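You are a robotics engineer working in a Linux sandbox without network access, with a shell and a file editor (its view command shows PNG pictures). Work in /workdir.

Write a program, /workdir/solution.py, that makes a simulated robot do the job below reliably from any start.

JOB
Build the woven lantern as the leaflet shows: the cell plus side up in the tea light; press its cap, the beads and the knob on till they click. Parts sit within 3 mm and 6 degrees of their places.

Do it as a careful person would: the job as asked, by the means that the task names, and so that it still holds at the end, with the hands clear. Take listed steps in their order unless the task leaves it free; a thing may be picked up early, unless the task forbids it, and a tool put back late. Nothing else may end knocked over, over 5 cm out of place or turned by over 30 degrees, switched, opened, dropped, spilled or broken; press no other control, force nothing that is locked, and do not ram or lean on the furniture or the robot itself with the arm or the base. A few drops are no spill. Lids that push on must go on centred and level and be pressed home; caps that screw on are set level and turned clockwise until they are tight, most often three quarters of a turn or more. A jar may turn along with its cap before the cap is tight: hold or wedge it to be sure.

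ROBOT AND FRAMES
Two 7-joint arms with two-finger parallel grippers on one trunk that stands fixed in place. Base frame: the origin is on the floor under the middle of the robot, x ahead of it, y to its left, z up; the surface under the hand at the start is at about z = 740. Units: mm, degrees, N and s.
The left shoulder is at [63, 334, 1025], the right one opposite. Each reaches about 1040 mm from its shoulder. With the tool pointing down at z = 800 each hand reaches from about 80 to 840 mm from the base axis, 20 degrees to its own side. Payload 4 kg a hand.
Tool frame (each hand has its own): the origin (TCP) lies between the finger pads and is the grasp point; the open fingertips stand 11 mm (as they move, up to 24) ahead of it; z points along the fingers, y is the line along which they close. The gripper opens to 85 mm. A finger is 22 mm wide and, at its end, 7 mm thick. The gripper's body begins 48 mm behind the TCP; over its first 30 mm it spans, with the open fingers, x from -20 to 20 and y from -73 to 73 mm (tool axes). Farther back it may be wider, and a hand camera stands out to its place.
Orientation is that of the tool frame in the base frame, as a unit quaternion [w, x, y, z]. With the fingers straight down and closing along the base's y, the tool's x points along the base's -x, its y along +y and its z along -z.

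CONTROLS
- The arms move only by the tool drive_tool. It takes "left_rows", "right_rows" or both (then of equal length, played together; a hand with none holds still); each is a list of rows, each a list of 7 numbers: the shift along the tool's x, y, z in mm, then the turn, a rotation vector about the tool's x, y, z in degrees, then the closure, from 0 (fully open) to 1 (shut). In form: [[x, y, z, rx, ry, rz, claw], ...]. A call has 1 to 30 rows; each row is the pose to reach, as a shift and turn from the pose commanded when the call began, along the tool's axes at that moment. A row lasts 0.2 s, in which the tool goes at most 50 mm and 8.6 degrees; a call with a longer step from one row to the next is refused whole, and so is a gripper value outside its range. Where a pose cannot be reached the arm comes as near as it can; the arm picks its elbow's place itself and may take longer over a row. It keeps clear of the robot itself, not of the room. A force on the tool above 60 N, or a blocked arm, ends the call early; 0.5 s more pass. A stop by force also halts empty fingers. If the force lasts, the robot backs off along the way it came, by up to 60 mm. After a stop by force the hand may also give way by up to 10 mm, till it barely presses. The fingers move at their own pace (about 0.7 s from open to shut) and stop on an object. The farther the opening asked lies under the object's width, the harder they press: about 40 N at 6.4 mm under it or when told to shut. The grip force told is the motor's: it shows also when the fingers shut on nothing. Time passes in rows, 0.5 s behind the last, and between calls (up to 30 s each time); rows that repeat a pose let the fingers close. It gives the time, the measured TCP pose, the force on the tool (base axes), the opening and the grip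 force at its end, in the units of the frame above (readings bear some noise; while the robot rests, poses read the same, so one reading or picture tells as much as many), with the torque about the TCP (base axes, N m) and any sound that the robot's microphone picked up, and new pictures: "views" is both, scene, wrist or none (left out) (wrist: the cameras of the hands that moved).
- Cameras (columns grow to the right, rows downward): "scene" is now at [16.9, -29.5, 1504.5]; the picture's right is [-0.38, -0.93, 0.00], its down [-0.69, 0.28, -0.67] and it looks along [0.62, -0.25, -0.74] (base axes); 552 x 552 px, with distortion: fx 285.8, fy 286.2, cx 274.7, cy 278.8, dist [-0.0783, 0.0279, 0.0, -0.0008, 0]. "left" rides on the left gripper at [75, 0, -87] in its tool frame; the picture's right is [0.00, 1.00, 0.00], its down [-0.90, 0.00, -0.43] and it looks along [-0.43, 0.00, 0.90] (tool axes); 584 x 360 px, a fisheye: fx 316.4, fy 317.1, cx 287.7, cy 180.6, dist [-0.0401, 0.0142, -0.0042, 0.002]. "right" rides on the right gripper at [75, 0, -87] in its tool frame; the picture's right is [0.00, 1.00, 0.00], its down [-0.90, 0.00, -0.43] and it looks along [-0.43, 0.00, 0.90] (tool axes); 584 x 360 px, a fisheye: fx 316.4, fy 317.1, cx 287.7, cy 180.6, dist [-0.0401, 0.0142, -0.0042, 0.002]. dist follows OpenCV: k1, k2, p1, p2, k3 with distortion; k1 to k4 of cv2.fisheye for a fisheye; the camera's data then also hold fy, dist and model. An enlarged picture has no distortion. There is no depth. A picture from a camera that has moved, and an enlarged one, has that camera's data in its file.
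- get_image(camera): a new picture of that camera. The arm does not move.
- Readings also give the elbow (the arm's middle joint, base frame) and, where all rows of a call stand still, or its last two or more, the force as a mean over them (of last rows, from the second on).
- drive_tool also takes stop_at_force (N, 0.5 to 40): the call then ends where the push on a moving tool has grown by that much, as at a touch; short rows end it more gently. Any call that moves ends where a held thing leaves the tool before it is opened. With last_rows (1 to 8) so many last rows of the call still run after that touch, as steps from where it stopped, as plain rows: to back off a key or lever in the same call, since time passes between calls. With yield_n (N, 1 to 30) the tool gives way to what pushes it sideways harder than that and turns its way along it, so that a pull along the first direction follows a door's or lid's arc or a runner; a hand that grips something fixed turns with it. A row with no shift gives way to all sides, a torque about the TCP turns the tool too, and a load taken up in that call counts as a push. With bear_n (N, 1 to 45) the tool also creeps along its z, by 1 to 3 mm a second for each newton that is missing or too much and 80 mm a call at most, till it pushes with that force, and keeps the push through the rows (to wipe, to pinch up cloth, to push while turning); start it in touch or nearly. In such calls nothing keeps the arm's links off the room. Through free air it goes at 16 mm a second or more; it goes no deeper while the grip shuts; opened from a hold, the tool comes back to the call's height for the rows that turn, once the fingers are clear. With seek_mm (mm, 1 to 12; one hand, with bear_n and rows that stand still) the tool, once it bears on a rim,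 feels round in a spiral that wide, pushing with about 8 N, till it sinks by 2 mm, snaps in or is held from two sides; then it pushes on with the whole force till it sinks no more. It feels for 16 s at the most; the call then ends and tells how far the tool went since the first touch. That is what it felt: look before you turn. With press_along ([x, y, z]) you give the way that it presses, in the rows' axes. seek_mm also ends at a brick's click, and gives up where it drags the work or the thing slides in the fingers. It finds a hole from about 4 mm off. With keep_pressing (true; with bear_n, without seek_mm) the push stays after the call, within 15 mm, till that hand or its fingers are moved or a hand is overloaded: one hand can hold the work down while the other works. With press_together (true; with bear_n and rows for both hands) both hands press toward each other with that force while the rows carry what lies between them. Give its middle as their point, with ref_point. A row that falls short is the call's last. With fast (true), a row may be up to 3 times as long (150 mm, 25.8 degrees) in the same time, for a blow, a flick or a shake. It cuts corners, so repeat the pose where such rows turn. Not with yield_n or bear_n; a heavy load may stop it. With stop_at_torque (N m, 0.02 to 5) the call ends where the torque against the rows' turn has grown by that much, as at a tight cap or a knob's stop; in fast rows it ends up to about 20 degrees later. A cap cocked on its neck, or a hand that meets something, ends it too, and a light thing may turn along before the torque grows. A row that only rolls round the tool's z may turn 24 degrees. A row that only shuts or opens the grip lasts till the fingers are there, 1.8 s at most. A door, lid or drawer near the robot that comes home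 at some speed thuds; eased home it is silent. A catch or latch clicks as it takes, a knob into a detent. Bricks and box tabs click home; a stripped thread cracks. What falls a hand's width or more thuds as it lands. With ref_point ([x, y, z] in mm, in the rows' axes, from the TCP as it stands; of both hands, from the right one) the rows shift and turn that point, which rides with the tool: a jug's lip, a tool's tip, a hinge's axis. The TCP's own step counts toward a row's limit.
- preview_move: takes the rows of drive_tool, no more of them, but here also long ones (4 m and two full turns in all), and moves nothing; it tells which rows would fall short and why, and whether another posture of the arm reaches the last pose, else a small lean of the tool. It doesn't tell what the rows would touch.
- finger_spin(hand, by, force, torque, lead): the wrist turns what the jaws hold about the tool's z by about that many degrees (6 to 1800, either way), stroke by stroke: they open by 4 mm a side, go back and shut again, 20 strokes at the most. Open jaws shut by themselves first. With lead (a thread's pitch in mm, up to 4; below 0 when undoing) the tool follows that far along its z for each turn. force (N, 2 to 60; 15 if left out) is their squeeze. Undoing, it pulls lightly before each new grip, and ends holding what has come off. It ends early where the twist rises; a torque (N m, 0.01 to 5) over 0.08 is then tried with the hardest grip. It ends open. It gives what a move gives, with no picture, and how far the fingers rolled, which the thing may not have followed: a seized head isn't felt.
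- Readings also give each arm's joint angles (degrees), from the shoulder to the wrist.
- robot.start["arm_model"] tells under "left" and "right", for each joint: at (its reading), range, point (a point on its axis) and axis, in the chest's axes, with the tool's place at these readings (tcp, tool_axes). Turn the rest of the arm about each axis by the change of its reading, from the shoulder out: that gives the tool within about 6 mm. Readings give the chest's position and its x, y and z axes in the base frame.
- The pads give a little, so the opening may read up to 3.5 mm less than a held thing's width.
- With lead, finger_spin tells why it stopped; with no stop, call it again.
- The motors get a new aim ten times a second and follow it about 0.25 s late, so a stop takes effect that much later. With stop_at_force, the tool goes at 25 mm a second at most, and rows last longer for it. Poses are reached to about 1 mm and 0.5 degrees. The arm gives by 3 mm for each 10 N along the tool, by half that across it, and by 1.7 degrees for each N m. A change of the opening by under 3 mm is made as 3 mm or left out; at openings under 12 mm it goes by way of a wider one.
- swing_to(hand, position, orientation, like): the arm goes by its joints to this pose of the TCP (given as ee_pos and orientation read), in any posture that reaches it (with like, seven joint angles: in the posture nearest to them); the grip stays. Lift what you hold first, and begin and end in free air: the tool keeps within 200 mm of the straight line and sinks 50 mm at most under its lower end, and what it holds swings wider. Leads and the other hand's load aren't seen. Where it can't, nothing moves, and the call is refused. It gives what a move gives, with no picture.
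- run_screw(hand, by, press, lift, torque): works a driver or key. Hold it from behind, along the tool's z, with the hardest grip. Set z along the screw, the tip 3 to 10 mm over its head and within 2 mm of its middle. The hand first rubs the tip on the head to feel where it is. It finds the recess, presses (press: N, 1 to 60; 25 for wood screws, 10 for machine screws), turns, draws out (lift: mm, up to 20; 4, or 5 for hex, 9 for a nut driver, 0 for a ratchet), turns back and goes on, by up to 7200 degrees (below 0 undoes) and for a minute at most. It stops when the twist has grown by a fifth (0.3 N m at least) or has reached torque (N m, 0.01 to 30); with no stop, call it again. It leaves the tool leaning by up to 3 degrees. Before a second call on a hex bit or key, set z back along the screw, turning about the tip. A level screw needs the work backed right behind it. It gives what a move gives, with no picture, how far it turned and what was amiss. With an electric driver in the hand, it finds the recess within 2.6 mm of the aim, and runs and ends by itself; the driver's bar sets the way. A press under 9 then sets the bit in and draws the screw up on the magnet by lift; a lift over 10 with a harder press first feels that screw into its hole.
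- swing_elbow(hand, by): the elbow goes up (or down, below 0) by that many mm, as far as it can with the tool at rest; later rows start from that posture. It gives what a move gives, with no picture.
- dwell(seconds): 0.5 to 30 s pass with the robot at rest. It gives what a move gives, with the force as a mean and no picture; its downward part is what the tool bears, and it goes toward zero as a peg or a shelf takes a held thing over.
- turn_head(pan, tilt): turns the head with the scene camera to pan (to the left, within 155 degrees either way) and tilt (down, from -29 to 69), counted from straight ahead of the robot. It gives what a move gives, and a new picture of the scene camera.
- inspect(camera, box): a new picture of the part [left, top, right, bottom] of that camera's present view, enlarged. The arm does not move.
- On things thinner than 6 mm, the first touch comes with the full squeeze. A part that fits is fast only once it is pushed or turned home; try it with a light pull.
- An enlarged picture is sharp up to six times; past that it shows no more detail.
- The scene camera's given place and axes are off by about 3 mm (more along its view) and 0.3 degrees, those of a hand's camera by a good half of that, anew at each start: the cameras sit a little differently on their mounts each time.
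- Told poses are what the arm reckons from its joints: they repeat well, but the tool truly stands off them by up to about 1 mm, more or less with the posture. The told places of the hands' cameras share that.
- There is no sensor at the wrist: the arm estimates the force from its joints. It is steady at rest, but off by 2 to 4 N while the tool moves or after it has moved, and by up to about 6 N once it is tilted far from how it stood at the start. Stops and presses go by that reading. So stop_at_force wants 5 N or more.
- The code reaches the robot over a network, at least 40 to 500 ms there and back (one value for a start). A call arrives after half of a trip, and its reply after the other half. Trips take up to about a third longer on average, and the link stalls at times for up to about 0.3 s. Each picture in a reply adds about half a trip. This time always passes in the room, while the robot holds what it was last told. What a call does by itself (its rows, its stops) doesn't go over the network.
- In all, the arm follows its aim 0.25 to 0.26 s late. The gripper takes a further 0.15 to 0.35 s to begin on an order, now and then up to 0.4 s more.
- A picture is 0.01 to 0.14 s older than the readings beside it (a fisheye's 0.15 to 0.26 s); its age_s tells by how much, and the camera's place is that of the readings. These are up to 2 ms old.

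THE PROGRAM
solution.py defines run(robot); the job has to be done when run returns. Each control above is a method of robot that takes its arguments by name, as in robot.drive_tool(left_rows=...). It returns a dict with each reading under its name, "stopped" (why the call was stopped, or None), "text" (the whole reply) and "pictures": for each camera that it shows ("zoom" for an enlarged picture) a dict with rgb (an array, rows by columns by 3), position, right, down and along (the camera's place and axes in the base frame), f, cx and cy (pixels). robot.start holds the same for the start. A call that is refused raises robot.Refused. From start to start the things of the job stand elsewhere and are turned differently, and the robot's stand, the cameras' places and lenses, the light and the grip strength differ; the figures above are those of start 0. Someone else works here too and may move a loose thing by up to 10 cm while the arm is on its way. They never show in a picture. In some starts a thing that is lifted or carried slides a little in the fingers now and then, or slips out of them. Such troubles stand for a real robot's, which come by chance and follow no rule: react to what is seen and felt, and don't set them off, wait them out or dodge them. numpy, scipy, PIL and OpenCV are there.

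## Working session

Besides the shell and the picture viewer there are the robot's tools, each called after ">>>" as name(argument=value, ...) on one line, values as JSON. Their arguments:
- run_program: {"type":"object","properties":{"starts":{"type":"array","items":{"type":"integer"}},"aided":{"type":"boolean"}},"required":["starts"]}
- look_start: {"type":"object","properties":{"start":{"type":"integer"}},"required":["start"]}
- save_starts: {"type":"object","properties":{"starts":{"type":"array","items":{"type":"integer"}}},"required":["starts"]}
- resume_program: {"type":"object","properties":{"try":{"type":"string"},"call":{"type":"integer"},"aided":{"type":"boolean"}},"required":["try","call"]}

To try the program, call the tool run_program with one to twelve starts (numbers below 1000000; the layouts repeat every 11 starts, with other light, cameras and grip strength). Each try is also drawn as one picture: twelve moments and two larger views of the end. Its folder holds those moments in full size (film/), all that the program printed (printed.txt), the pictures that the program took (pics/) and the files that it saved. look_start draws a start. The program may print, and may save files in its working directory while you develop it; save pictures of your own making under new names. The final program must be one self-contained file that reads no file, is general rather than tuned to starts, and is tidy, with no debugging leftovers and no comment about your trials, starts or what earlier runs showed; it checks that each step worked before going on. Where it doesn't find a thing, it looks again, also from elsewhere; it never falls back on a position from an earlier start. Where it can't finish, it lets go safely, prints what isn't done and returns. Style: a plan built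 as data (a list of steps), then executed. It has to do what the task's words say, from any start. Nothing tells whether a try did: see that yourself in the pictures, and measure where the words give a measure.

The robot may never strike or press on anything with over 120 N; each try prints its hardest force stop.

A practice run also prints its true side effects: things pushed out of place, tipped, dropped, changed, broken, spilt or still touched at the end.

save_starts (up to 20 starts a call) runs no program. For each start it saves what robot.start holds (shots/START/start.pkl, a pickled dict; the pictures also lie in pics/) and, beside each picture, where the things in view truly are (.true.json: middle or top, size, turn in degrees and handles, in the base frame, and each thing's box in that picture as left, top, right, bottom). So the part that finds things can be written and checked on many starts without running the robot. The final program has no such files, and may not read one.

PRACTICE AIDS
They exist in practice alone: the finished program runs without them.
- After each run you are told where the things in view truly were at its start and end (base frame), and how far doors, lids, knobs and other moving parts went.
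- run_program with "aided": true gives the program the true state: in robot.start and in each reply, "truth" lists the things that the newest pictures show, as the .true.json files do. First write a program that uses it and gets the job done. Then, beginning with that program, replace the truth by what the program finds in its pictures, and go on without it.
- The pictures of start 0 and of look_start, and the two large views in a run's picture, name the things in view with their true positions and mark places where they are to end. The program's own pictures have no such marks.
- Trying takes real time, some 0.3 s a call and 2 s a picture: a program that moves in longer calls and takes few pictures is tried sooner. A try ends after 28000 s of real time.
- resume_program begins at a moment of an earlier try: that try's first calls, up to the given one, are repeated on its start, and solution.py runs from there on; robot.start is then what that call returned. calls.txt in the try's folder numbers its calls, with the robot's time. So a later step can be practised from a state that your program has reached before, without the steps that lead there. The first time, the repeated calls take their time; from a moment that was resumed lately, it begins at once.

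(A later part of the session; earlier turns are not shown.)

```bash
cd /workdir && cat src/60_kinds.py src/65_bench.py
```

```text
# ---------------------------------------------------------------- the kinds of parts, and the plan

@dataclass(frozen=True, eq=False)
class Kind:
    """How a kind of part is handled. Lengths are in the part's own frame."""
    name: str
    shape: Shape
    width: float            # between the pads
    grips: tuple            # where the pads may meet it: point, line of closing, awkwardness
    depth: float            # how far the fingertips reach past that point
    entry: float            # from its first touch to its seat
    play: tuple = (1.0, 1.0)    # how far off along x and y it still goes in
    period: float = 0.0     # the turn after which it looks the same; 0 if it is round
    feet: tuple = ((0, 0, 0),)  # the points that have to meet their places
    drop: float = 0.0       # how far above its seat the fingers have to stop
    guided: float = 2.2     # how much higher than that it may be let go
    lift: float = 8.0       # straight up, to get it free
    crown: tuple = ()       # the points where it may be pressed down
    push: float = 11.0      # how hard, unless it clicks
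    clicks: bool = False
    reversible: bool = False    # whether it is the same upside down

    @property
    def is_ball(self):
        return bool(self.shape.balls)


def round_grips(z):
    return tuple(((0, 0, z), axis, 0) for axis in ring(24)[:12])


X, Y = (1, 0, 0), (0, 1, 0)
TEA_LIGHT = Kind("tea light", body_shape(), 38, round_grips(6), depth=3, entry=7, drop=4, crown=((0, 0, 14),), push=25)
CELL = Kind("cell", cell_shape(), 24.5, round_grips(3.5), depth=2, entry=3.7, drop=2.2, crown=((0, 0, 5),), push=35)
CAP = Kind("cap", cap_shape(), 38.8, round_grips(7), depth=5, entry=5, play=(0.8, 0.8), drop=1.5,
           crown=((0, 0, 11),), clicks=True)
SHADE = Kind("shade", shade_shape(), 56.6, round_grips(56), depth=12, entry=7, play=(0.8, 0.8), reversible=True)
POST = Kind("post", post_shape(), 14, tuple(((0, 0, z), axis, 88 - z) for z in (88, 55, 20) for axis in (X, Y)),
            depth=12, entry=12, period=90, feet=((0, 0, -12),), guided=7, lift=18, crown=((0, 0, 120),))
PANEL = Kind("panel", panel_shape(), 2.4,
             tuple(((x, 0, 91), Y, (x / 10) ** 2 + 10 * (abs(x) > 10)) for x in (0, -10, 10, -22, 22, -33, 33)),
             depth=9, entry=POST_HEIGHT, play=(0.9, 0.6), period=180, feet=((-42, 0, 0), (42, 0, 0)), guided=70,
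             lift=21, crown=((0, 0, 100),), reversible=True)
FRAME = Kind("frame", frame_shape(), 27,
             tuple((44.5 * out + aside * np.cross(UP, out) + 5 * UP, out, abs(aside) / 2)
                   for out in ring(4) for aside in (0, -14, 14)),
             depth=3.5, entry=18, period=90, feet=tuple((POST_SPAN * i, POST_SPAN * j, 0) for i, j in CORNERS),
             guided=9, crown=tuple(44.5 * ring(4) + FRAME_THICK * UP), reversible=True)
BEAD = Kind("bead", bead_shape(1), 18.8, round_grips(8.5), depth=6, entry=10, drop=1.5,
            crown=((0, 0, 17.4),), clicks=True)
ARCH = Kind("arch", arch_shape(), 3, (((0, 0, 44), Y, 0), ((-19, 0, 41), Y, 6), ((19, 0, 41), Y, 6)), depth=9, entry=7,
            play=(1.0, 0.4), period=180, feet=((-44, 0, -7), (44, 0, -7)), lift=21, crown=((-19, 0, 49), (19, 0, 49)))
ARCH_BY_ITS_LEG = replace(ARCH, width=14, depth=3, grips=tuple(
    (44 * out, out, 20) for out in ring(24)[np.ix_((1, 2, 10, 11), (0, 2, 1))]))
KNOB = Kind("knob", bead_shape(1.31), 24.8, round_grips(11), depth=7.5, entry=9, drop=1.5,
            crown=((0, 0, 22.8),), clicks=True)


@dataclass(eq=False)
class Part:
    kind: Kind
    pose: np.ndarray
    colour: str = ""

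    @property
    def thing(self):
        return self.kind.shape, self.pose

    @property
    def corners(self):
        return apply(self.pose, self.kind.shape.corners)

    @property
    def middle(self):
        return apply(self.pose, self.kind.shape.middle)

    @property
    def radius(self):
        return norm(self.corners - self.middle).max()

    @property
    def stands(self):
        return lean_of(self.pose) < 0.1

    def moved_to(self, T):
        return Part(self.kind, T, self.colour)

    def upended(self):
        return self.moved_to(self.pose @ pose(self.kind.shape.corners.max(axis=0) * UP, (0, 180, 0)))

    def serves(self, step):
        return (self.kind, self.colour) == (step.kind, step.colour)


@dataclass(frozen=True)
class Step:
    name: str
    kind: Kind
    place: tuple            # x, y, z and turn, from the middle of the base's top
    on: tuple = ()          # the parts that take it, if the base doesn't
    colour: str = ""


def post_name(i, j):
    return f"{'far' if i > 0 else 'near'} {'left' if j > 0 else 'right'} post"


DECK = POST_HEIGHT + FRAME_THICK
POST_ORDER = ((1, -1), (-1, -1), (1, 1), (-1, 1))
PLAN = [
    Step("tea light", TEA_LIGHT, (0, 0, 0, 0)),
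    Step("cell", CELL, (0, 0, 10.3, 0), ("tea light",)),
    Step("cap", CAP, (0, 0, 9, 0), ("tea light",)),
    Step("shade", SHADE, (0, 0, 0, 0)),
    *[Step(post_name(i, j), POST, (POST_SPAN * i, POST_SPAN * j, 0, 0)) for i, j in POST_ORDER],
    Step("far panel", PANEL, (POST_SPAN, 0, 0, 90), (post_name(1, 1), post_name(1, -1)), "red"),
    Step("right panel", PANEL, (0, -POST_SPAN, 0, 0), (post_name(1, -1), post_name(-1, -1)), "blue"),
    Step("left panel", PANEL, (0, POST_SPAN, 0, 0), (post_name(1, 1), post_name(-1, 1)), "blue"),
    Step("near panel", PANEL, (-POST_SPAN, 0, 0, 90), (post_name(-1, 1), post_name(-1, -1)), "red"),
    Step("frame", FRAME, (0, 0, POST_HEIGHT, 0), tuple(post_name(i, j) for i, j in CORNERS)),
    *[Step("bead on the " + post_name(i, j), BEAD, (POST_SPAN * i, POST_SPAN * j, DECK, 0), ("frame",))
      for i, j in POST_ORDER],
    Step("red arch", ARCH, (0, 0, DECK, 0), ("frame",), "red"),
    Step("blue arch", ARCH, (0, 0, DECK, 90), ("frame",), "blue"),
    Step("knob", KNOB, (0, 0, DECK + ARCH_RADIUS, 0), ("blue arch",)),
]
STEPS = {step.name: step for step in PLAN}


# ---------------------------------------------------------------- what stands where

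class Bench:
    """What is known of the table: its fixtures, the parts in the racks and the lantern so far."""

    def __init__(self, survey, base):
        self.survey, self.first_views, self.base = survey, survey.views, base
        self.table = base[2, 3] - BASE_TOP
        self.built, self.stock, self.passed_over = {}, [], []
        self.bounds = self.find_bounds()
        self.fixtures = [(JIG, base), *self.bounds]
        posts, cards = self.find_rack("post rack", POST_RACK), self.find_rack("card rack", CARD_RACK)
        self.stock += [Part(POST, posts @ shift(27 * i, 27 * j, 18)) for i, j in CORNERS]
        for slot in (cards @ shift(y=46 * (k - 2.5)) for k in range(6)):
            if card := survey.card_in(slot):
                kind, height = (PANEL, 5) if card[0] == "panel" else (ARCH, 12)
                self.stock.append(Part(kind, slot @ shift(z=height), card[1]))

    def find_rack(self, name, shape):
        T = shift(z=self.table - TABLE) @ self.survey.place_of(name)
        self.fixtures.append((shape, T))
        return T

    def find_bounds(self):
        """The wall at the table's right end and the leaflet that leans behind the kit."""
        survey, (x, y) = self.survey, self.base[:2, 3]
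        bare = survey.layer(0, "table")
        wall = survey.ys[(bare.mean(axis=0) < 0.25) & (survey.ys < y)].max(initial=survey.ys[0])
        foot = survey.xs[(bare[:, np.abs(survey.ys - y) < 150].mean(axis=1) < 0.15)
                         & (survey.xs > x)].min(initial=survey.xs[-1])
        leaflet = [(foot + back, side, z) for side in (-1000, 1000) for back, z in ((0, 0), (400, 0), (180, 400))]
        return [(Shape().box((0, 1200), (wall - 400, wall), (0, 900)), shift(z=self.table)),
                (Shape().solid(leaflet), shift(z=self.table))]

    def lantern(self, but=()):
        return [(BASE, self.base)] + [part.thing for name, part in self.built.items() if name not in but]

    def landmarks(self):
        """The parts that show best where the lantern is."""
        if "frame" in self.built:
            return [self.built["frame"].thing]
        return [(BASE, self.base)] + [(POST.shape, self.seat(STEPS[name]))
                                      for name, part in self.built.items() if part.kind is POST]

    def obstacles(self, but=None):
        return self.fixtures + self.lantern() + [part.thing for part in self.stock if part is not but]

    def shift_lantern(self, change):
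        self.base = change @ self.base
        for part in self.built.values():
            part.pose = change @ part.pose

    def candidates(self, step, near):
        """The parts that may serve this step, the likeliest first."""
        parts = [part for part in self.stock if part.serves(step)]
        parts.sort(key=lambda part: (part.stands, norm(part.pose[:3, 3] - near)))
        if step.kind.name in LOOKS:
            raised = shift(z=self.table - TABLE + (PEDESTAL if step.kind is CELL else 0))
            parts += [Part(step.kind, raised @ T) for _, T in self.survey.find(step.kind.name, 0.68)
                      if clearance(apply(T, [(0, 0, 5)]), self.obstacles())[0] > 3]
        return [part for part in parts
                if all(kind is not step.kind or norm(part.middle[:2] - spot) > 10 for kind, spot in self.passed_over)]

    def forget(self, part):
        self.stock = [other for other in self.stock if other is not part]

    def unaccounted_for(self, wanted):
        """How many parts of this part's or step's kind and colour are neither built in nor in the stock."""
        needed = [step for step in PLAN if (step.kind, step.colour) == (wanted.kind, wanted.colour)]
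        return sum(step.name not in self.built for step in needed) - sum(part.serves(wanted) for part in self.stock)

    def loose_things(self, but):
        """The larger parts that still lie on the table, apart from this kind."""
        steps = [STEPS[name] for name in ("cell", "cap", "shade", "frame") if name not in self.built]
        return [part.thing for step in steps if step.kind is not but for part in self.candidates(step, 0)[:1]]

    def free_spots(self):
        """Places on the table around the lantern, with how much room they have."""
        room = self.survey.CELL * cv2.distanceTransform((self.survey.heights == 0).astype(np.uint8), cv2.DIST_L2, 5)
        spots = np.vstack([radius * ring(24) for radius in (170, 230, 290)]) + self.base[:3, 3] - BASE_TOP * UP
        return zip(spots, sample(room, self.survey.cells(spots)[None])[0])

    def clutter(self, but=()):
        """A map of how high unknown and loose things stand, apart from these."""
        known = np.zeros_like(self.survey.heights)
        for shape, T in [*self.fixtures, *but]:
            outline = self.survey.cells(apply(T, shape.corners)).round().astype(np.int32)
            cv2.fillConvexPoly(known, cv2.convexHull(outline), 1)
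        return self.survey.heights * (1 - cv2.dilate(known, np.ones((7, 7))))

    def seat(self, step):
        """Where the part belongs, going by how the parts that take it really stand."""
        meant = self.base @ pose(step.place[:3], (0, 0, step.place[3]))
        takers = [self.built[name] for name in step.on]
        if len(takers) == 1:
            on, height = takers[0].pose, step.place[2] - STEPS[step.on[0]].place[2]
            turn = turned(z=wrap(yaw_of(on) - yaw_of(self.base), 90) * (takers[0].kind is FRAME))
            middle = apply(on, (0, 0, height + step.kind.entry)) - step.kind.entry * UP
            return at(turn @ self.base, middle) @ pose((*step.place[:2], 0), (0, 0, step.place[3]))
        if takers:
            tops = np.array([apply(post.pose, (0, 0, step.place[2] + step.kind.entry)) for post in takers])
            holes = apply(self.base, POST_SPAN * np.sign(apply(inv(self.base), tops)))
            a, b = ((points - points.mean(axis=0))[:, :2] @ (1, 1j) for points in (holes, tops))
            turn = turned(z=np.degrees(np.angle(np.sum(b * a.conj()))))
            return at(turn @ meant, (*tops.mean(axis=0)[:2], meant[2, 3]))
        return meant


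def alike(kind, T):
    """The poses in which the part looks as it does at T."""
    return [T @ turned(z=turn) for turn in np.arange(0, 360, kind.period or 15)]


def nearest_alike(kind, T, wanted):
    return min(alike(kind, T), key=lambda U: norm(turn_of(inv(U) @ wanted)))


# ---------------------------------------------------------------- choosing a hold

def holds(part):
    """Every way to hold the part, as (awkwardness, the part as it is then taken to be, tool pose)."""
    kind, heights, found = part.kind, part.corners[:, 2], []
    for (point, axis, awkwardness), way in product(kind.grips, (1, -1)):
        T, y = pose(apply(part.pose, point)), way * part.pose[:3, :3] @ axis
        if abs(y[2]) > 0.9:
            continue
        z = unit(y[2] * y - UP)
        T[:3, :3] = np.column_stack([np.cross(y, z), y, z])
        T[2, 3] = max(T[2, 3], min(heights.min() + 3.5, heights.max() - 0.5))
        room = T[2, 3] - heights.min() - 1.4
        for tilt in range(-65, 66, 5):
            sin, cos = abs(np.sin(np.radians(tilt))) + 1e-9, np.cos(np.radians(tilt))
            inset = min(11, room / 2 / sin)
            depth = min(kind.depth, (room - inset * sin) / cos)
            hold = T @ turned(y=tilt) @ shift(np.sign(tilt) * (11 - inset), 0, depth - fingertips(kind.width))
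            wanted = 15 if kind is POST else 0
            cost = awkwardness + abs(tilt - wanted) / 3 + 40 * abs(y[2]) + abs(heading(hold) - 175) / 60
            found.append((cost, part, hold))
    return found


def guises(part):
    """What the part can be handled as."""
    if part.kind is ARCH and not part.stands:
        return [part, Part(ARCH_BY_ITS_LEG, part.pose, part.colour)]
    return [part, part.upended()] if part.kind.reversible and not part.stands else [part]


def gripped_point(held):
    """Where the pads meet a part whose pose is given in the tool frame."""
    return min(apply(held.pose, [grip[0] for grip in held.kind.grips]), key=lambda point: norm(point - (0, 0, 15)))


def crowding(hold, opening, things, margin):
    """What it costs that the gripper comes so near these things; infinite if it would touch one."""
    skin = gripper_skin(opening)
    room = clearance(apply(hold, skin), things) - margin * np.where(skin[:, 2] < -16, 2.5, 1)
    return np.inf if room.min() < 0 else 12 * ramp(room.min(), 8, 0) ** 2


class Clutter:
    """The table and whatever stands on it that has no known shape."""

    def __init__(self, bench, but=()):
        self.bench, heights = bench, bench.clutter(but)
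        self.spreads = [(cv2.dilate(heights, cv2.getStructuringElement(cv2.MORPH_ELLIPSE, (n, n))), weight)
                        for n, weight in ((1, 1.0), (5, 0.2), (11, 0.05))]

    def cost(self, hold, opening):
        points = apply(hold, gripper_skin(opening))
        above, cells = points[:, 2] - self.bench.table, self.bench.survey.cells(points)[None]
        if above.min() < 0.5:
            return np.inf
        return sum(weight * np.sum(sample(heights, cells, cv2.INTER_NEAREST)[0] > above)
                   for heights, weight in self.spreads)


def choose_seat(hand, bench, step, held, seen=None):
    """Of the like-looking ways that the held part can sit, the handiest, as (cost, pose)."""
    kind, best = held.kind, (np.inf, None)
    seats = [(abs(heading(T @ inv(held.pose)) - 175) / 60 + short, short, T)
             for T in alike(kind, bench.seat(step)) for short in ((0, 40) if kind is PANEL else (0,))]
    for cost, short, seat in sorted(seats, key=lambda option: option[0]):
        hold = shift(z=kind.drop + 1) @ seat @ inv(held.pose)
        cost += max(0, norm(swing_of(hold)) - 25) / 2
        if cost < best[0] and hand.can_take_up(hold) and hand.can_take_up(shift(z=kind.entry + 15) @ hold):
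            cost += crowding(shift(z=short) @ hold, kind.width + RELEASE, bench.obstacles(but=seen), 0)
            best = min(best, (cost, seat), key=lambda option: option[0])
            if not kind.period and cost < np.inf:
                break
    return best


def choose_hold(hand, bench, seen, later):
    """The hold that keeps clearest of the part's neighbours, as (the part as it is then taken to be, tool pose).

    later tells what its pose in the fingers will cost."""
    obstacles, clutter, best = bench.obstacles(seen), Clutter(bench, [seen.thing]), (np.inf, None, None)
    options = sorted((option for guise in guises(seen) for option in holds(guise)), key=lambda option: option[0])
    for margin, risk in ((2.0, 0), (0.8, 25)):
        for cost, part, hold in options:
            cost, kind, out = cost + risk, part.kind, way_out(hold)
            if cost > best[0] - 3:
                break
            if not (hand.can_take_up(hold) and hand.can_take_up(pose(kind.lift * out) @ hold)):
                continue
            if not (seen.stands or hand.can_take_up(hand.within_reach(shift(z=150) @ hold))):
                continue
            cost += clutter.cost(hold, kind.width + PLAY)
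            for back in (0,) if out[2] > 0.99 else (0, 15, 30):
                if cost < best[0]:
                    cost += crowding(pose(back * out) @ hold, kind.width + PLAY, obstacles, margin)
            if cost < best[0] and crowding(hold, kind.width + 3, [part.thing], 0) < np.inf:
                cost += later(part.moved_to(inv(hold) @ part.pose))
                best = min(best, (cost, part, hold), key=lambda option: option[0])
    if best[1] is not None:  #DEV
        note('  hold', p6(seen.pose), 'yaw %.0f tilt %.0f roll %.0f cost %.1f w %.0f' % (heading(best[2]), *np.degrees(np.arcsin(best[2][2, :2])), best[0], best[1].kind.width), apply(inv(best[1].pose) @ best[2], (0, 0, 15)).round())  #DEV
    return best[1:]


def rest_misfit(held, T):
    """By how many degrees the held part misses lying handy on the table, with the tool turned as at T."""
    lean = lean_of(T @ held.pose)
    return abs(lean - 90) if held.kind.name not in LOOKS else lean


def rest_cost(held):
    """What it costs to put the part down, as upright as the tool's tilt allows, and to take it anew."""
    if held.kind.width < 5:
        return np.inf
    return 80 + min(rest_misfit(held, tool((0, 0, 0), 180, tilt)) + abs(tilt) / 3 for tilt in range(-45, 61, 5))


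def choose_rest(hand, bench, held):
    """The tool pose that puts the held part down in the open, so that it is easy to take again; or None."""
    if rest_cost(held) == np.inf:
        return None
    opening, clutter, options = held.kind.width + RELEASE, Clutter(bench), []
    spots = [(spot, 10 * ramp(room - held.radius, 70, 0) + RANDOM.uniform(0, 4))
             for spot, room in bench.free_spots() if room > held.radius]
    for yaw, tilt in product(range(60, 301, 20), range(-60, 76, 3)):
        T = tool((0, 0, 0), yaw, tilt)
        part = held.moved_to(T @ held.pose)
        middle, bottom = part.middle, part.corners[:, 2].min()
        fall = max(0, bottom + 1 - apply(T, gripper_shape(opening).corners)[:, 2].min())
        cost = rest_misfit(held, T) + abs(tilt) / 10 + abs(yaw - 175) / 60 + fall
        options += [(cost + cramped, at(T, spot - (*middle[:2], bottom - fall))) for spot, cramped in spots]

    def hindrance(T):
        if not (hand.can_take_up(T) and hand.can_take_up(shift(z=150) @ T)):
            return np.inf
        cost = clutter.cost(T, opening)
        return cost if cost > 100 else cost + crowding(T, opening, bench.obstacles(), 4)

    best = np.inf, None
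    for cost, T in sorted(options, key=lambda option: option[0]):
        if cost > best[0] - 1:
            break
        cost, part = cost + hindrance(T), held.moved_to(T @ held.pose)
        if cost < best[0] and lean_of(part.pose) > 30:
            way = np.degrees(np.arctan2(part.pose[1, 2], part.pose[0, 2]))
            anew = [tool(part.middle + 20 * UP, yaw, tilt) for yaw, tilt in ((way, 60), (way + 180, -45))]
            cost += min(100, *map(hindrance, anew))
        best = min(best, (cost, T), key=lambda option: option[0])
    if best[1] is not None:  #DEV
        note('  rest', p6(best[1] @ held.pose), 'yaw %.0f tilt %.0f cost %.1f lean %.0f' % (heading(best[1]), np.degrees(np.arcsin(best[1][2, 0])), best[0], lean_of(best[1] @ held.pose)))  #DEV
    return best[1]
```

>>> run_program(starts=[38,51,52,53,54,55,56])

```text
start 38: the program ran to its end; ended at 834 s after 524 calls; force stops 0; side effects: none; picture: runs/037_start38/film.png
truly, at the start (base frame, mm): tea light body middle [702.0, -305.0, 747.0], turned 15.0 degrees; coin cell middle [520.0, -227.0, 756.0], turned -90.0 degrees; paper shade middle [343.0, -356.0, 775.0], turned 143.0 degrees; grooved post middle [718.0, -141.0, 812.0], turned -90.0 degrees; grooved post middle [772.0, -141.0, 812.0], turned -90.0 degrees; grooved post middle [718.0, -195.0, 812.0], turned -90.0 degrees; grooved post middle [772.0, -195.0, 812.0], turned -90.0 degrees; red woven panel middle [616.0, -627.0, 795.0], turned -90.0 degrees; blue woven panel middle [662.0, -628.0, 795.0], turned -90.0 degrees; red woven panel middle [754.0, -627.0, 795.0], turned -90.0 degrees; blue woven panel middle [708.0, -627.0, 795.0], turned -90.0 degrees; top frame middle [775.0, -404.0, 744.0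], turned -87.0 degrees; red card arch middle [525.0, -627.0, 774.0], turned -90.0 degrees; blue card arch middle [571.0, -627.0, 778.0], turned -90.0 degrees; flame cap middle [493.0, -292.0, 755.0], turned 167.0 degrees; gold bead middle [486.0, -509.0, 749.0], turned -125.0 degrees
truly, at the end (base frame, mm): tea light body middle [625.0, -417.0, 773.0], turned 16.0 degrees; coin cell middle [626.0, -417.0, 778.0], turned -89.0 degrees; paper shade middle [625.0, -417.0, 801.0], turned 143.0 degrees; grooved post middle [579.0, -463.0, 820.0], turned -91.0 degrees; grooved post middle [579.0, -371.0, 820.0], turned -179.0 degrees; grooved post middle [671.0, -463.0, 820.0], turned -90.0 degrees; grooved post middle [671.0, -371.0, 820.0], turned -90.0 degrees; red woven panel middle [671.0, -416.0, 816.0], turned -90.0 degrees; blue woven panel middle [625.0, -463.0, 816.0], turned 0.0 degrees; red woven panel middle [579.0, -417.0, 816.0], turned -90.0 degrees; blue woven panel middle [625.0, -370.0, 816.0], turned 0.0 degrees; top frame middle [625.0, -417.0, 872.0], turned -90.0 degrees; red card arch middle [625.0, -417.0, 898.0], turned -1.0 degrees; blue card arch middle [625.0, -416.0, 903.0], turned -91.0 degrees; flame cap middle [625.0, -417.0, 790.0], turned 168.0 degrees; gold bead middle [579.0, -371.0, 885.0], turned -124.0 degrees
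The lantern is built.

start 51: the program ran to its end; ended at 1133 s after 557 calls; force stops 0; side effects: none; picture: runs/037_start51/film.png
truly, at the start (base frame, mm): tea light body middle [455.0, -594.0, 747.0], turned -113.0 degrees; coin cell middle [520.0, -227.0, 756.0], turned -90.0 degrees; paper shade middle [752.0, -268.0, 775.0], turned 74.0 degrees; grooved post middle [718.0, -141.0, 812.0], turned -90.0 degrees; grooved post middle [772.0, -141.0, 812.0], turned -90.0 degrees; grooved post middle [718.0, -195.0, 812.0], turned -90.0 degrees; grooved post middle [772.0, -195.0, 812.0], turned -90.0 degrees; red woven panel middle [616.0, -627.0, 795.0], turned -90.0 degrees; blue woven panel middle [662.0, -628.0, 795.0], turned -90.0 degrees; red woven panel middle [754.0, -627.0, 795.0], turned -90.0 degrees; blue woven panel middle [708.0, -627.0, 795.0], turned -90.0 degrees; top frame middle [761.0, -438.0, 744.0], turned -3.0 degrees; red card arch middle [525.0, -627.0, 774.0], turned -90.0 degrees; blue card arch middle [571.0, -627.0, 778.0], turned -90.0 degrees; flame cap middle [429.0, -255.0, 755.0], turned -45.0 degrees; gold bead middle [656.0, -259.0, 749.0], turned 3.0 degrees
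truly, at the end (base frame, mm): tea light body middle [626.0, -417.0, 773.0], turned -112.0 degrees; coin cell middle [626.0, -417.0, 778.0], turned -90.0 degrees; paper shade middle [626.0, -417.0, 801.0], turned -31.0 degrees; grooved post middle [579.0, -463.0, 820.0], turned -90.0 degrees; grooved post middle [579.0, -371.0, 820.0], turned -179.0 degrees; grooved post middle [671.0, -463.0, 820.0], turned 0.0 degrees; grooved post middle [671.0, -371.0, 820.0], turned 90.0 degrees; red woven panel middle [672.0, -417.0, 816.0], turned -90.0 degrees; blue woven panel middle [626.0, -462.0, 816.0], turned 0.0 degrees; red woven panel middle [579.0, -417.0, 816.0], turned -90.0 degrees; blue woven panel middle [626.0, -371.0, 816.0], turned 0.0 degrees; top frame middle [625.0, -417.0, 872.0], turned 0.0 degrees; red card arch middle [525.0, -627.0, 774.0], turned -90.0 degrees; blue card arch middle [571.0, -627.0, 778.0], turned -90.0 degrees; flame cap middle [626.0, -417.0, 790.0], turned -30.0 degrees; gold bead middle [805.0, -114.0, 749.0], turned -33.0 degrees
bead on the far left post: the bead has slipped out of the fingers
Stopped: no bead was found that can be picked up
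Not done: bead on the near left post, red arch, blue arch, knob

start 52: the program ran to its end; ended at 947 s after 573 calls; force stops 0; side effects: none; picture: runs/037_start52/film.png
truly, at the start (base frame, mm): tea light body middle [722.0, -306.0, 747.0], turned -11.0 degrees; coin cell middle [520.0, -277.0, 756.0], turned -90.0 degrees; paper shade middle [604.0, -234.0, 775.0], turned -80.0 degrees; grooved post middle [718.0, -190.0, 812.0], turned -90.0 degrees; grooved post middle [772.0, -190.0, 812.0], turned -90.0 degrees; grooved post middle [718.0, -244.0, 812.0], turned -90.0 degrees; grooved post middle [772.0, -244.0, 812.0], turned -90.0 degrees; red woven panel middle [617.0, -677.0, 795.0], turned -90.0 degrees; blue woven panel middle [663.0, -677.0, 795.0], turned -90.0 degrees; red woven panel middle [755.0, -677.0, 795.0], turned -90.0 degrees; blue woven panel middle [709.0, -677.0, 795.0], turned -90.0 degrees; top frame middle [777.0, -449.0, 744.0], turned -92.0 degrees; red card arch middle [525.0, -677.0, 774.0], turned -90.0 degrees; blue card arch middle [571.0, -677.0, 778.0], turned -90.0 degrees; flame cap middle [513.0, -361.0, 755.0], turned -149.0 degrees; gold bead middle [408.0, -323.0, 749.0], turned -42.0 degrees
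truly, at the end (base frame, mm): coin cell middle [627.0, -467.0, 778.0], turned -75.0 degrees; paper shade middle [626.0, -467.0, 801.0], turned -80.0 degrees; grooved post middle [580.0, -513.0, 820.0], turned -90.0 degrees; grooved post middle [579.0, -421.0, 820.0], turned -90.0 degrees; grooved post middle [672.0, -513.0, 820.0], turned -90.0 degrees; grooved post middle [672.0, -421.0, 820.0], turned -90.0 degrees; red woven panel middle [672.0, -467.0, 816.0], turned -90.0 degrees; blue woven panel middle [626.0, -513.0, 816.0], turned 0.0 degrees; red woven panel middle [579.0, -467.0, 816.0], turned 90.0 degrees; blue woven panel middle [626.0, -421.0, 816.0], turned 0.0 degrees; top frame middle [626.0, -466.0, 872.0], turned -90.0 degrees; red card arch middle [626.0, -466.0, 898.0], turned 0.0 degrees; blue card arch middle [626.0, -466.0, 902.0], turned -90.0 degrees; flame cap middle [626.0, -467.0, 790.0], turned -133.0 degrees; gold bead middle [672.0, -421.0, 885.0], turned -41.0 degrees; gold bead middle [580.0, -513.0, 885.0], turned 158.0 degrees
knob: the fingers have missed the knob
The lantern is built.

start 53: the program ran to its end; ended at 1058 s after 517 calls; force stops 0; side effects: none; picture: runs/037_start53/film.png
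truly, at the start (base frame, mm): tea light body middle [445.0, -526.0, 747.0], turned 82.0 degrees; coin cell middle [520.0, -227.0, 756.0], turned -90.0 degrees; paper shade middle [765.0, -318.0, 775.0], turned 152.0 degrees; grooved post middle [718.0, -140.0, 812.0], turned -90.0 degrees; grooved post middle [772.0, -140.0, 812.0], turned -90.0 degrees; grooved post middle [718.0, -194.0, 812.0], turned -90.0 degrees; grooved post middle [772.0, -194.0, 812.0], turned -90.0 degrees; red woven panel middle [617.0, -627.0, 795.0], turned -90.0 degrees; blue woven panel middle [663.0, -627.0, 795.0], turned -90.0 degrees; red woven panel middle [755.0, -627.0, 795.0], turned -90.0 degrees; blue woven panel middle [709.0, -627.0, 795.0], turned -90.0 degrees; top frame middle [759.0, -455.0, 744.0], turned -169.0 degrees; red card arch middle [525.0, -627.0, 774.0], turned -90.0 degrees; blue card arch middle [571.0, -627.0, 778.0], turned -90.0 degrees; flame cap middle [546.0, -172.0, 755.0], turned 160.0 degrees; gold bead middle [512.0, -451.0, 749.0], turned 72.0 degrees
truly, at the end (base frame, mm): tea light body middle [626.0, -416.0, 773.0], turned 79.0 degrees; coin cell middle [627.0, -416.0, 778.0], turned -90.0 degrees; paper shade middle [625.0, -417.0, 801.0], turned -177.0 degrees; grooved post middle [580.0, -463.0, 820.0], turned -90.0 degrees; grooved post middle [580.0, -371.0, 820.0], turned -180.0 degrees; grooved post middle [672.0, -463.0, 820.0], turned -90.0 degrees; grooved post middle [672.0, -371.0, 820.0], turned -90.0 degrees; red woven panel middle [672.0, -417.0, 816.0], turned -90.0 degrees; blue woven panel middle [626.0, -462.0, 816.0], turned 0.0 degrees; red woven panel middle [580.0, -417.0, 816.0], turned -90.0 degrees;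 blue woven panel middle [626.0, -371.0, 816.0], turned 0.0 degrees; top frame middle [625.0, -417.0, 872.0], turned -180.0 degrees; red card arch middle [626.0, -417.0, 898.0], turned 0.0 degrees; blue card arch middle [626.0, -417.0, 903.0], turned -90.0 degrees; flame cap middle [626.0, -416.0, 790.0], turned 161.0 degrees; gold bead middle [672.0, -371.0, 885.0], turned -157.0 degrees
The lantern is built.

start 54: the program ran to its end; ended at 917 s after 493 calls; force stops 0; side effects: none; picture: runs/037_start54/film.png
truly, at the start (base frame, mm): tea light body middle [401.0, -251.0, 747.0], turned 68.0 degrees; coin cell middle [520.0, -227.0, 756.0], turned -90.0 degrees; paper shade middle [765.0, -317.0, 775.0], turned 21.0 degrees; grooved post middle [718.0, -140.0, 812.0], turned -90.0 degrees; grooved post middle [772.0, -140.0, 812.0], turned -90.0 degrees; grooved post middle [718.0, -194.0, 812.0], turned -90.0 degrees; grooved post middle [772.0, -194.0, 812.0], turned -90.0 degrees; red woven panel middle [617.0, -627.0, 795.0], turned -90.0 degrees; blue woven panel middle [663.0, -627.0, 795.0], turned -90.0 degrees; red woven panel middle [755.0, -627.0, 795.0], turned -90.0 degrees; blue woven panel middle [709.0, -627.0, 795.0], turned -90.0 degrees; top frame middle [768.0, -448.0, 744.0], turned -91.0 degrees; red card arch middle [525.0, -627.0, 774.0], turned -90.0 degrees; blue card arch middle [571.0, -627.0, 778.0], turned -90.0 degrees; flame cap middle [514.0, -283.0, 755.0], turned -108.0 degrees; gold bead middle [593.0, -218.0, 749.0], turned 159.0 degrees
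truly, at the end (base frame, mm): tea light body middle [626.0, -417.0, 773.0], turned 70.0 degrees; coin cell middle [626.0, -417.0, 778.0], turned -45.0 degrees; paper shade middle [626.0, -417.0, 801.0], turned 51.0 degrees; grooved post middle [580.0, -463.0, 820.0], turned -90.0 degrees; grooved post middle [580.0, -371.0, 820.0], turned -180.0 degrees; grooved post middle [672.0, -463.0, 820.0], turned -90.0 degrees; grooved post middle [672.0, -371.0, 820.0], turned -90.0 degrees; red woven panel middle [672.0, -417.0, 816.0], turned -90.0 degrees; blue woven panel middle [626.0, -463.0, 816.0], turned 0.0 degrees; red woven panel middle [580.0, -418.0, 816.0], turned -90.0 degrees; blue woven panel middle [627.0, -371.0, 816.0], turned 0.0 degrees; top frame middle [626.0, -417.0, 872.0], turned -90.0 degrees; red card arch middle [626.0, -417.0, 898.0], turned 0.0 degrees; blue card arch middle [626.0, -417.0, 902.0], turned -90.0 degrees; flame cap middle [626.0, -417.0, 790.0], turned -139.0 degrees; gold bead middle [672.0, -463.0, 885.0], turned 159.0 degrees
The lantern is built.

start 55: the program ran to its end; ended at 869 s after 537 calls; force stops 0; side effects: none; picture: runs/037_start55/film.png
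truly, at the start (base frame, mm): tea light body middle [575.0, -280.0, 747.0], turned -9.0 degrees; coin cell middle [520.0, -227.0, 756.0], turned -90.0 degrees; paper shade middle [625.0, -165.0, 775.0], turned -63.0 degrees; grooved post middle [718.0, -141.0, 812.0], turned -90.0 degrees; grooved post middle [772.0, -141.0, 812.0], turned -90.0 degrees; grooved post middle [718.0, -195.0, 812.0], turned -90.0 degrees; grooved post middle [772.0, -195.0, 812.0], turned -90.0 degrees; red woven panel middle [616.0, -627.0, 795.0], turned -90.0 degrees; blue woven panel middle [662.0, -628.0, 795.0], turned -90.0 degrees; red woven panel middle [754.0, -627.0, 795.0], turned -90.0 degrees; blue woven panel middle [708.0, -627.0, 795.0], turned -90.0 degrees; top frame middle [764.0, -377.0, 744.0], turned 2.0 degrees; red card arch middle [525.0, -627.0, 774.0], turned -90.0 degrees; blue card arch middle [571.0, -627.0, 778.0], turned -90.0 degrees; flame cap middle [669.0, -259.0, 755.0], turned -49.0 degrees; gold bead middle [463.0, -469.0, 749.0], turned -97.0 degrees
truly, at the end (base frame, mm): tea light body middle [626.0, -417.0, 773.0], turned -11.0 degrees; coin cell middle [626.0, -417.0, 778.0], turned -91.0 degrees; paper shade middle [626.0, -417.0, 801.0], turned -63.0 degrees; grooved post middle [580.0, -463.0, 820.0], turned -90.0 degrees; grooved post middle [579.0, -371.0, 820.0], turned -179.0 degrees; grooved post middle [672.0, -463.0, 820.0], turned -90.0 degrees; grooved post middle [671.0, -371.0, 820.0], turned -90.0 degrees; red woven panel middle [672.0, -418.0, 816.0], turned -90.0 degrees; blue woven panel middle [626.0, -463.0, 816.0], turned 0.0 degrees; red woven panel middle [580.0, -417.0, 816.0], turned -90.0 degrees; blue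 woven panel middle [626.0, -372.0, 816.0], turned 0.0 degrees; top frame middle [625.0, -417.0, 872.0], turned 0.0 degrees; red card arch middle [626.0, -417.0, 898.0], turned 0.0 degrees; blue card arch middle [625.0, -418.0, 903.0], turned -90.0 degrees; flame cap middle [626.0, -417.0, 790.0], turned -49.0 degrees; gold bead middle [580.0, -463.0, 885.0], turned -68.0 degrees
The lantern is built.

start 56: the program ran to its end; ended at 993 s after 555 calls; force stops 0; side effects: none; picture: runs/037_start56/film.png
truly, at the start (base frame, mm): tea light body middle [383.0, -488.0, 747.0], turned 124.0 degrees; coin cell middle [520.0, -277.0, 756.0], turned -90.0 degrees; paper shade middle [638.0, -217.0, 775.0], turned 109.0 degrees; grooved post middle [718.0, -191.0, 812.0], turned -90.0 degrees; grooved post middle [772.0, -191.0, 812.0], turned -90.0 degrees; grooved post middle [718.0, -245.0, 812.0], turned -90.0 degrees; grooved post middle [772.0, -245.0, 812.0], turned -90.0 degrees; red woven panel middle [616.0, -677.0, 795.0], turned -90.0 degrees; blue woven panel middle [662.0, -678.0, 795.0], turned -90.0 degrees; red woven panel middle [754.0, -677.0, 795.0], turned -90.0 degrees; blue woven panel middle [708.0, -677.0, 795.0], turned -90.0 degrees; top frame middle [772.0, -465.0, 744.0], turned -87.0 degrees; red card arch middle [525.0, -677.0, 774.0], turned -90.0 degrees; blue card arch middle [571.0, -677.0, 778.0], turned -90.0 degrees; flame cap middle [457.0, -297.0, 755.0], turned 105.0 degrees; gold bead middle [603.0, -326.0, 749.0], turned -35.0 degrees
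truly, at the end (base frame, mm): tea light body middle [626.0, -468.0, 773.0], turned 131.0 degrees; coin cell middle [627.0, -469.0, 778.0], turned -90.0 degrees; paper shade middle [626.0, -468.0, 801.0], turned 154.0 degrees; grooved post middle [580.0, -514.0, 820.0], turned -90.0 degrees; grooved post middle [580.0, -422.0, 820.0], turned -90.0 degrees; grooved post middle [672.0, -514.0, 820.0], turned -90.0 degrees; grooved post middle [672.0, -422.0, 820.0], turned -90.0 degrees; red woven panel middle [672.0, -467.0, 816.0], turned -90.0 degrees; blue woven panel middle [626.0, -514.0, 816.0], turned 0.0 degrees; red woven panel middle [579.0, -467.0, 816.0], turned -90.0 degrees; blue woven panel middle [626.0, -422.0, 816.0], turned 0.0 degrees; top frame middle [626.0, -467.0, 872.0], turned -90.0 degrees; red card arch middle [626.0, -468.0, 898.0], turned 0.0 degrees; blue card arch middle [626.0, -467.0, 903.0], turned -90.0 degrees; flame cap middle [626.0, -468.0, 790.0], turned 104.0 degrees; gold bead middle [672.0, -514.0, 885.0], turned -34.0 degrees
The lantern is built.
```

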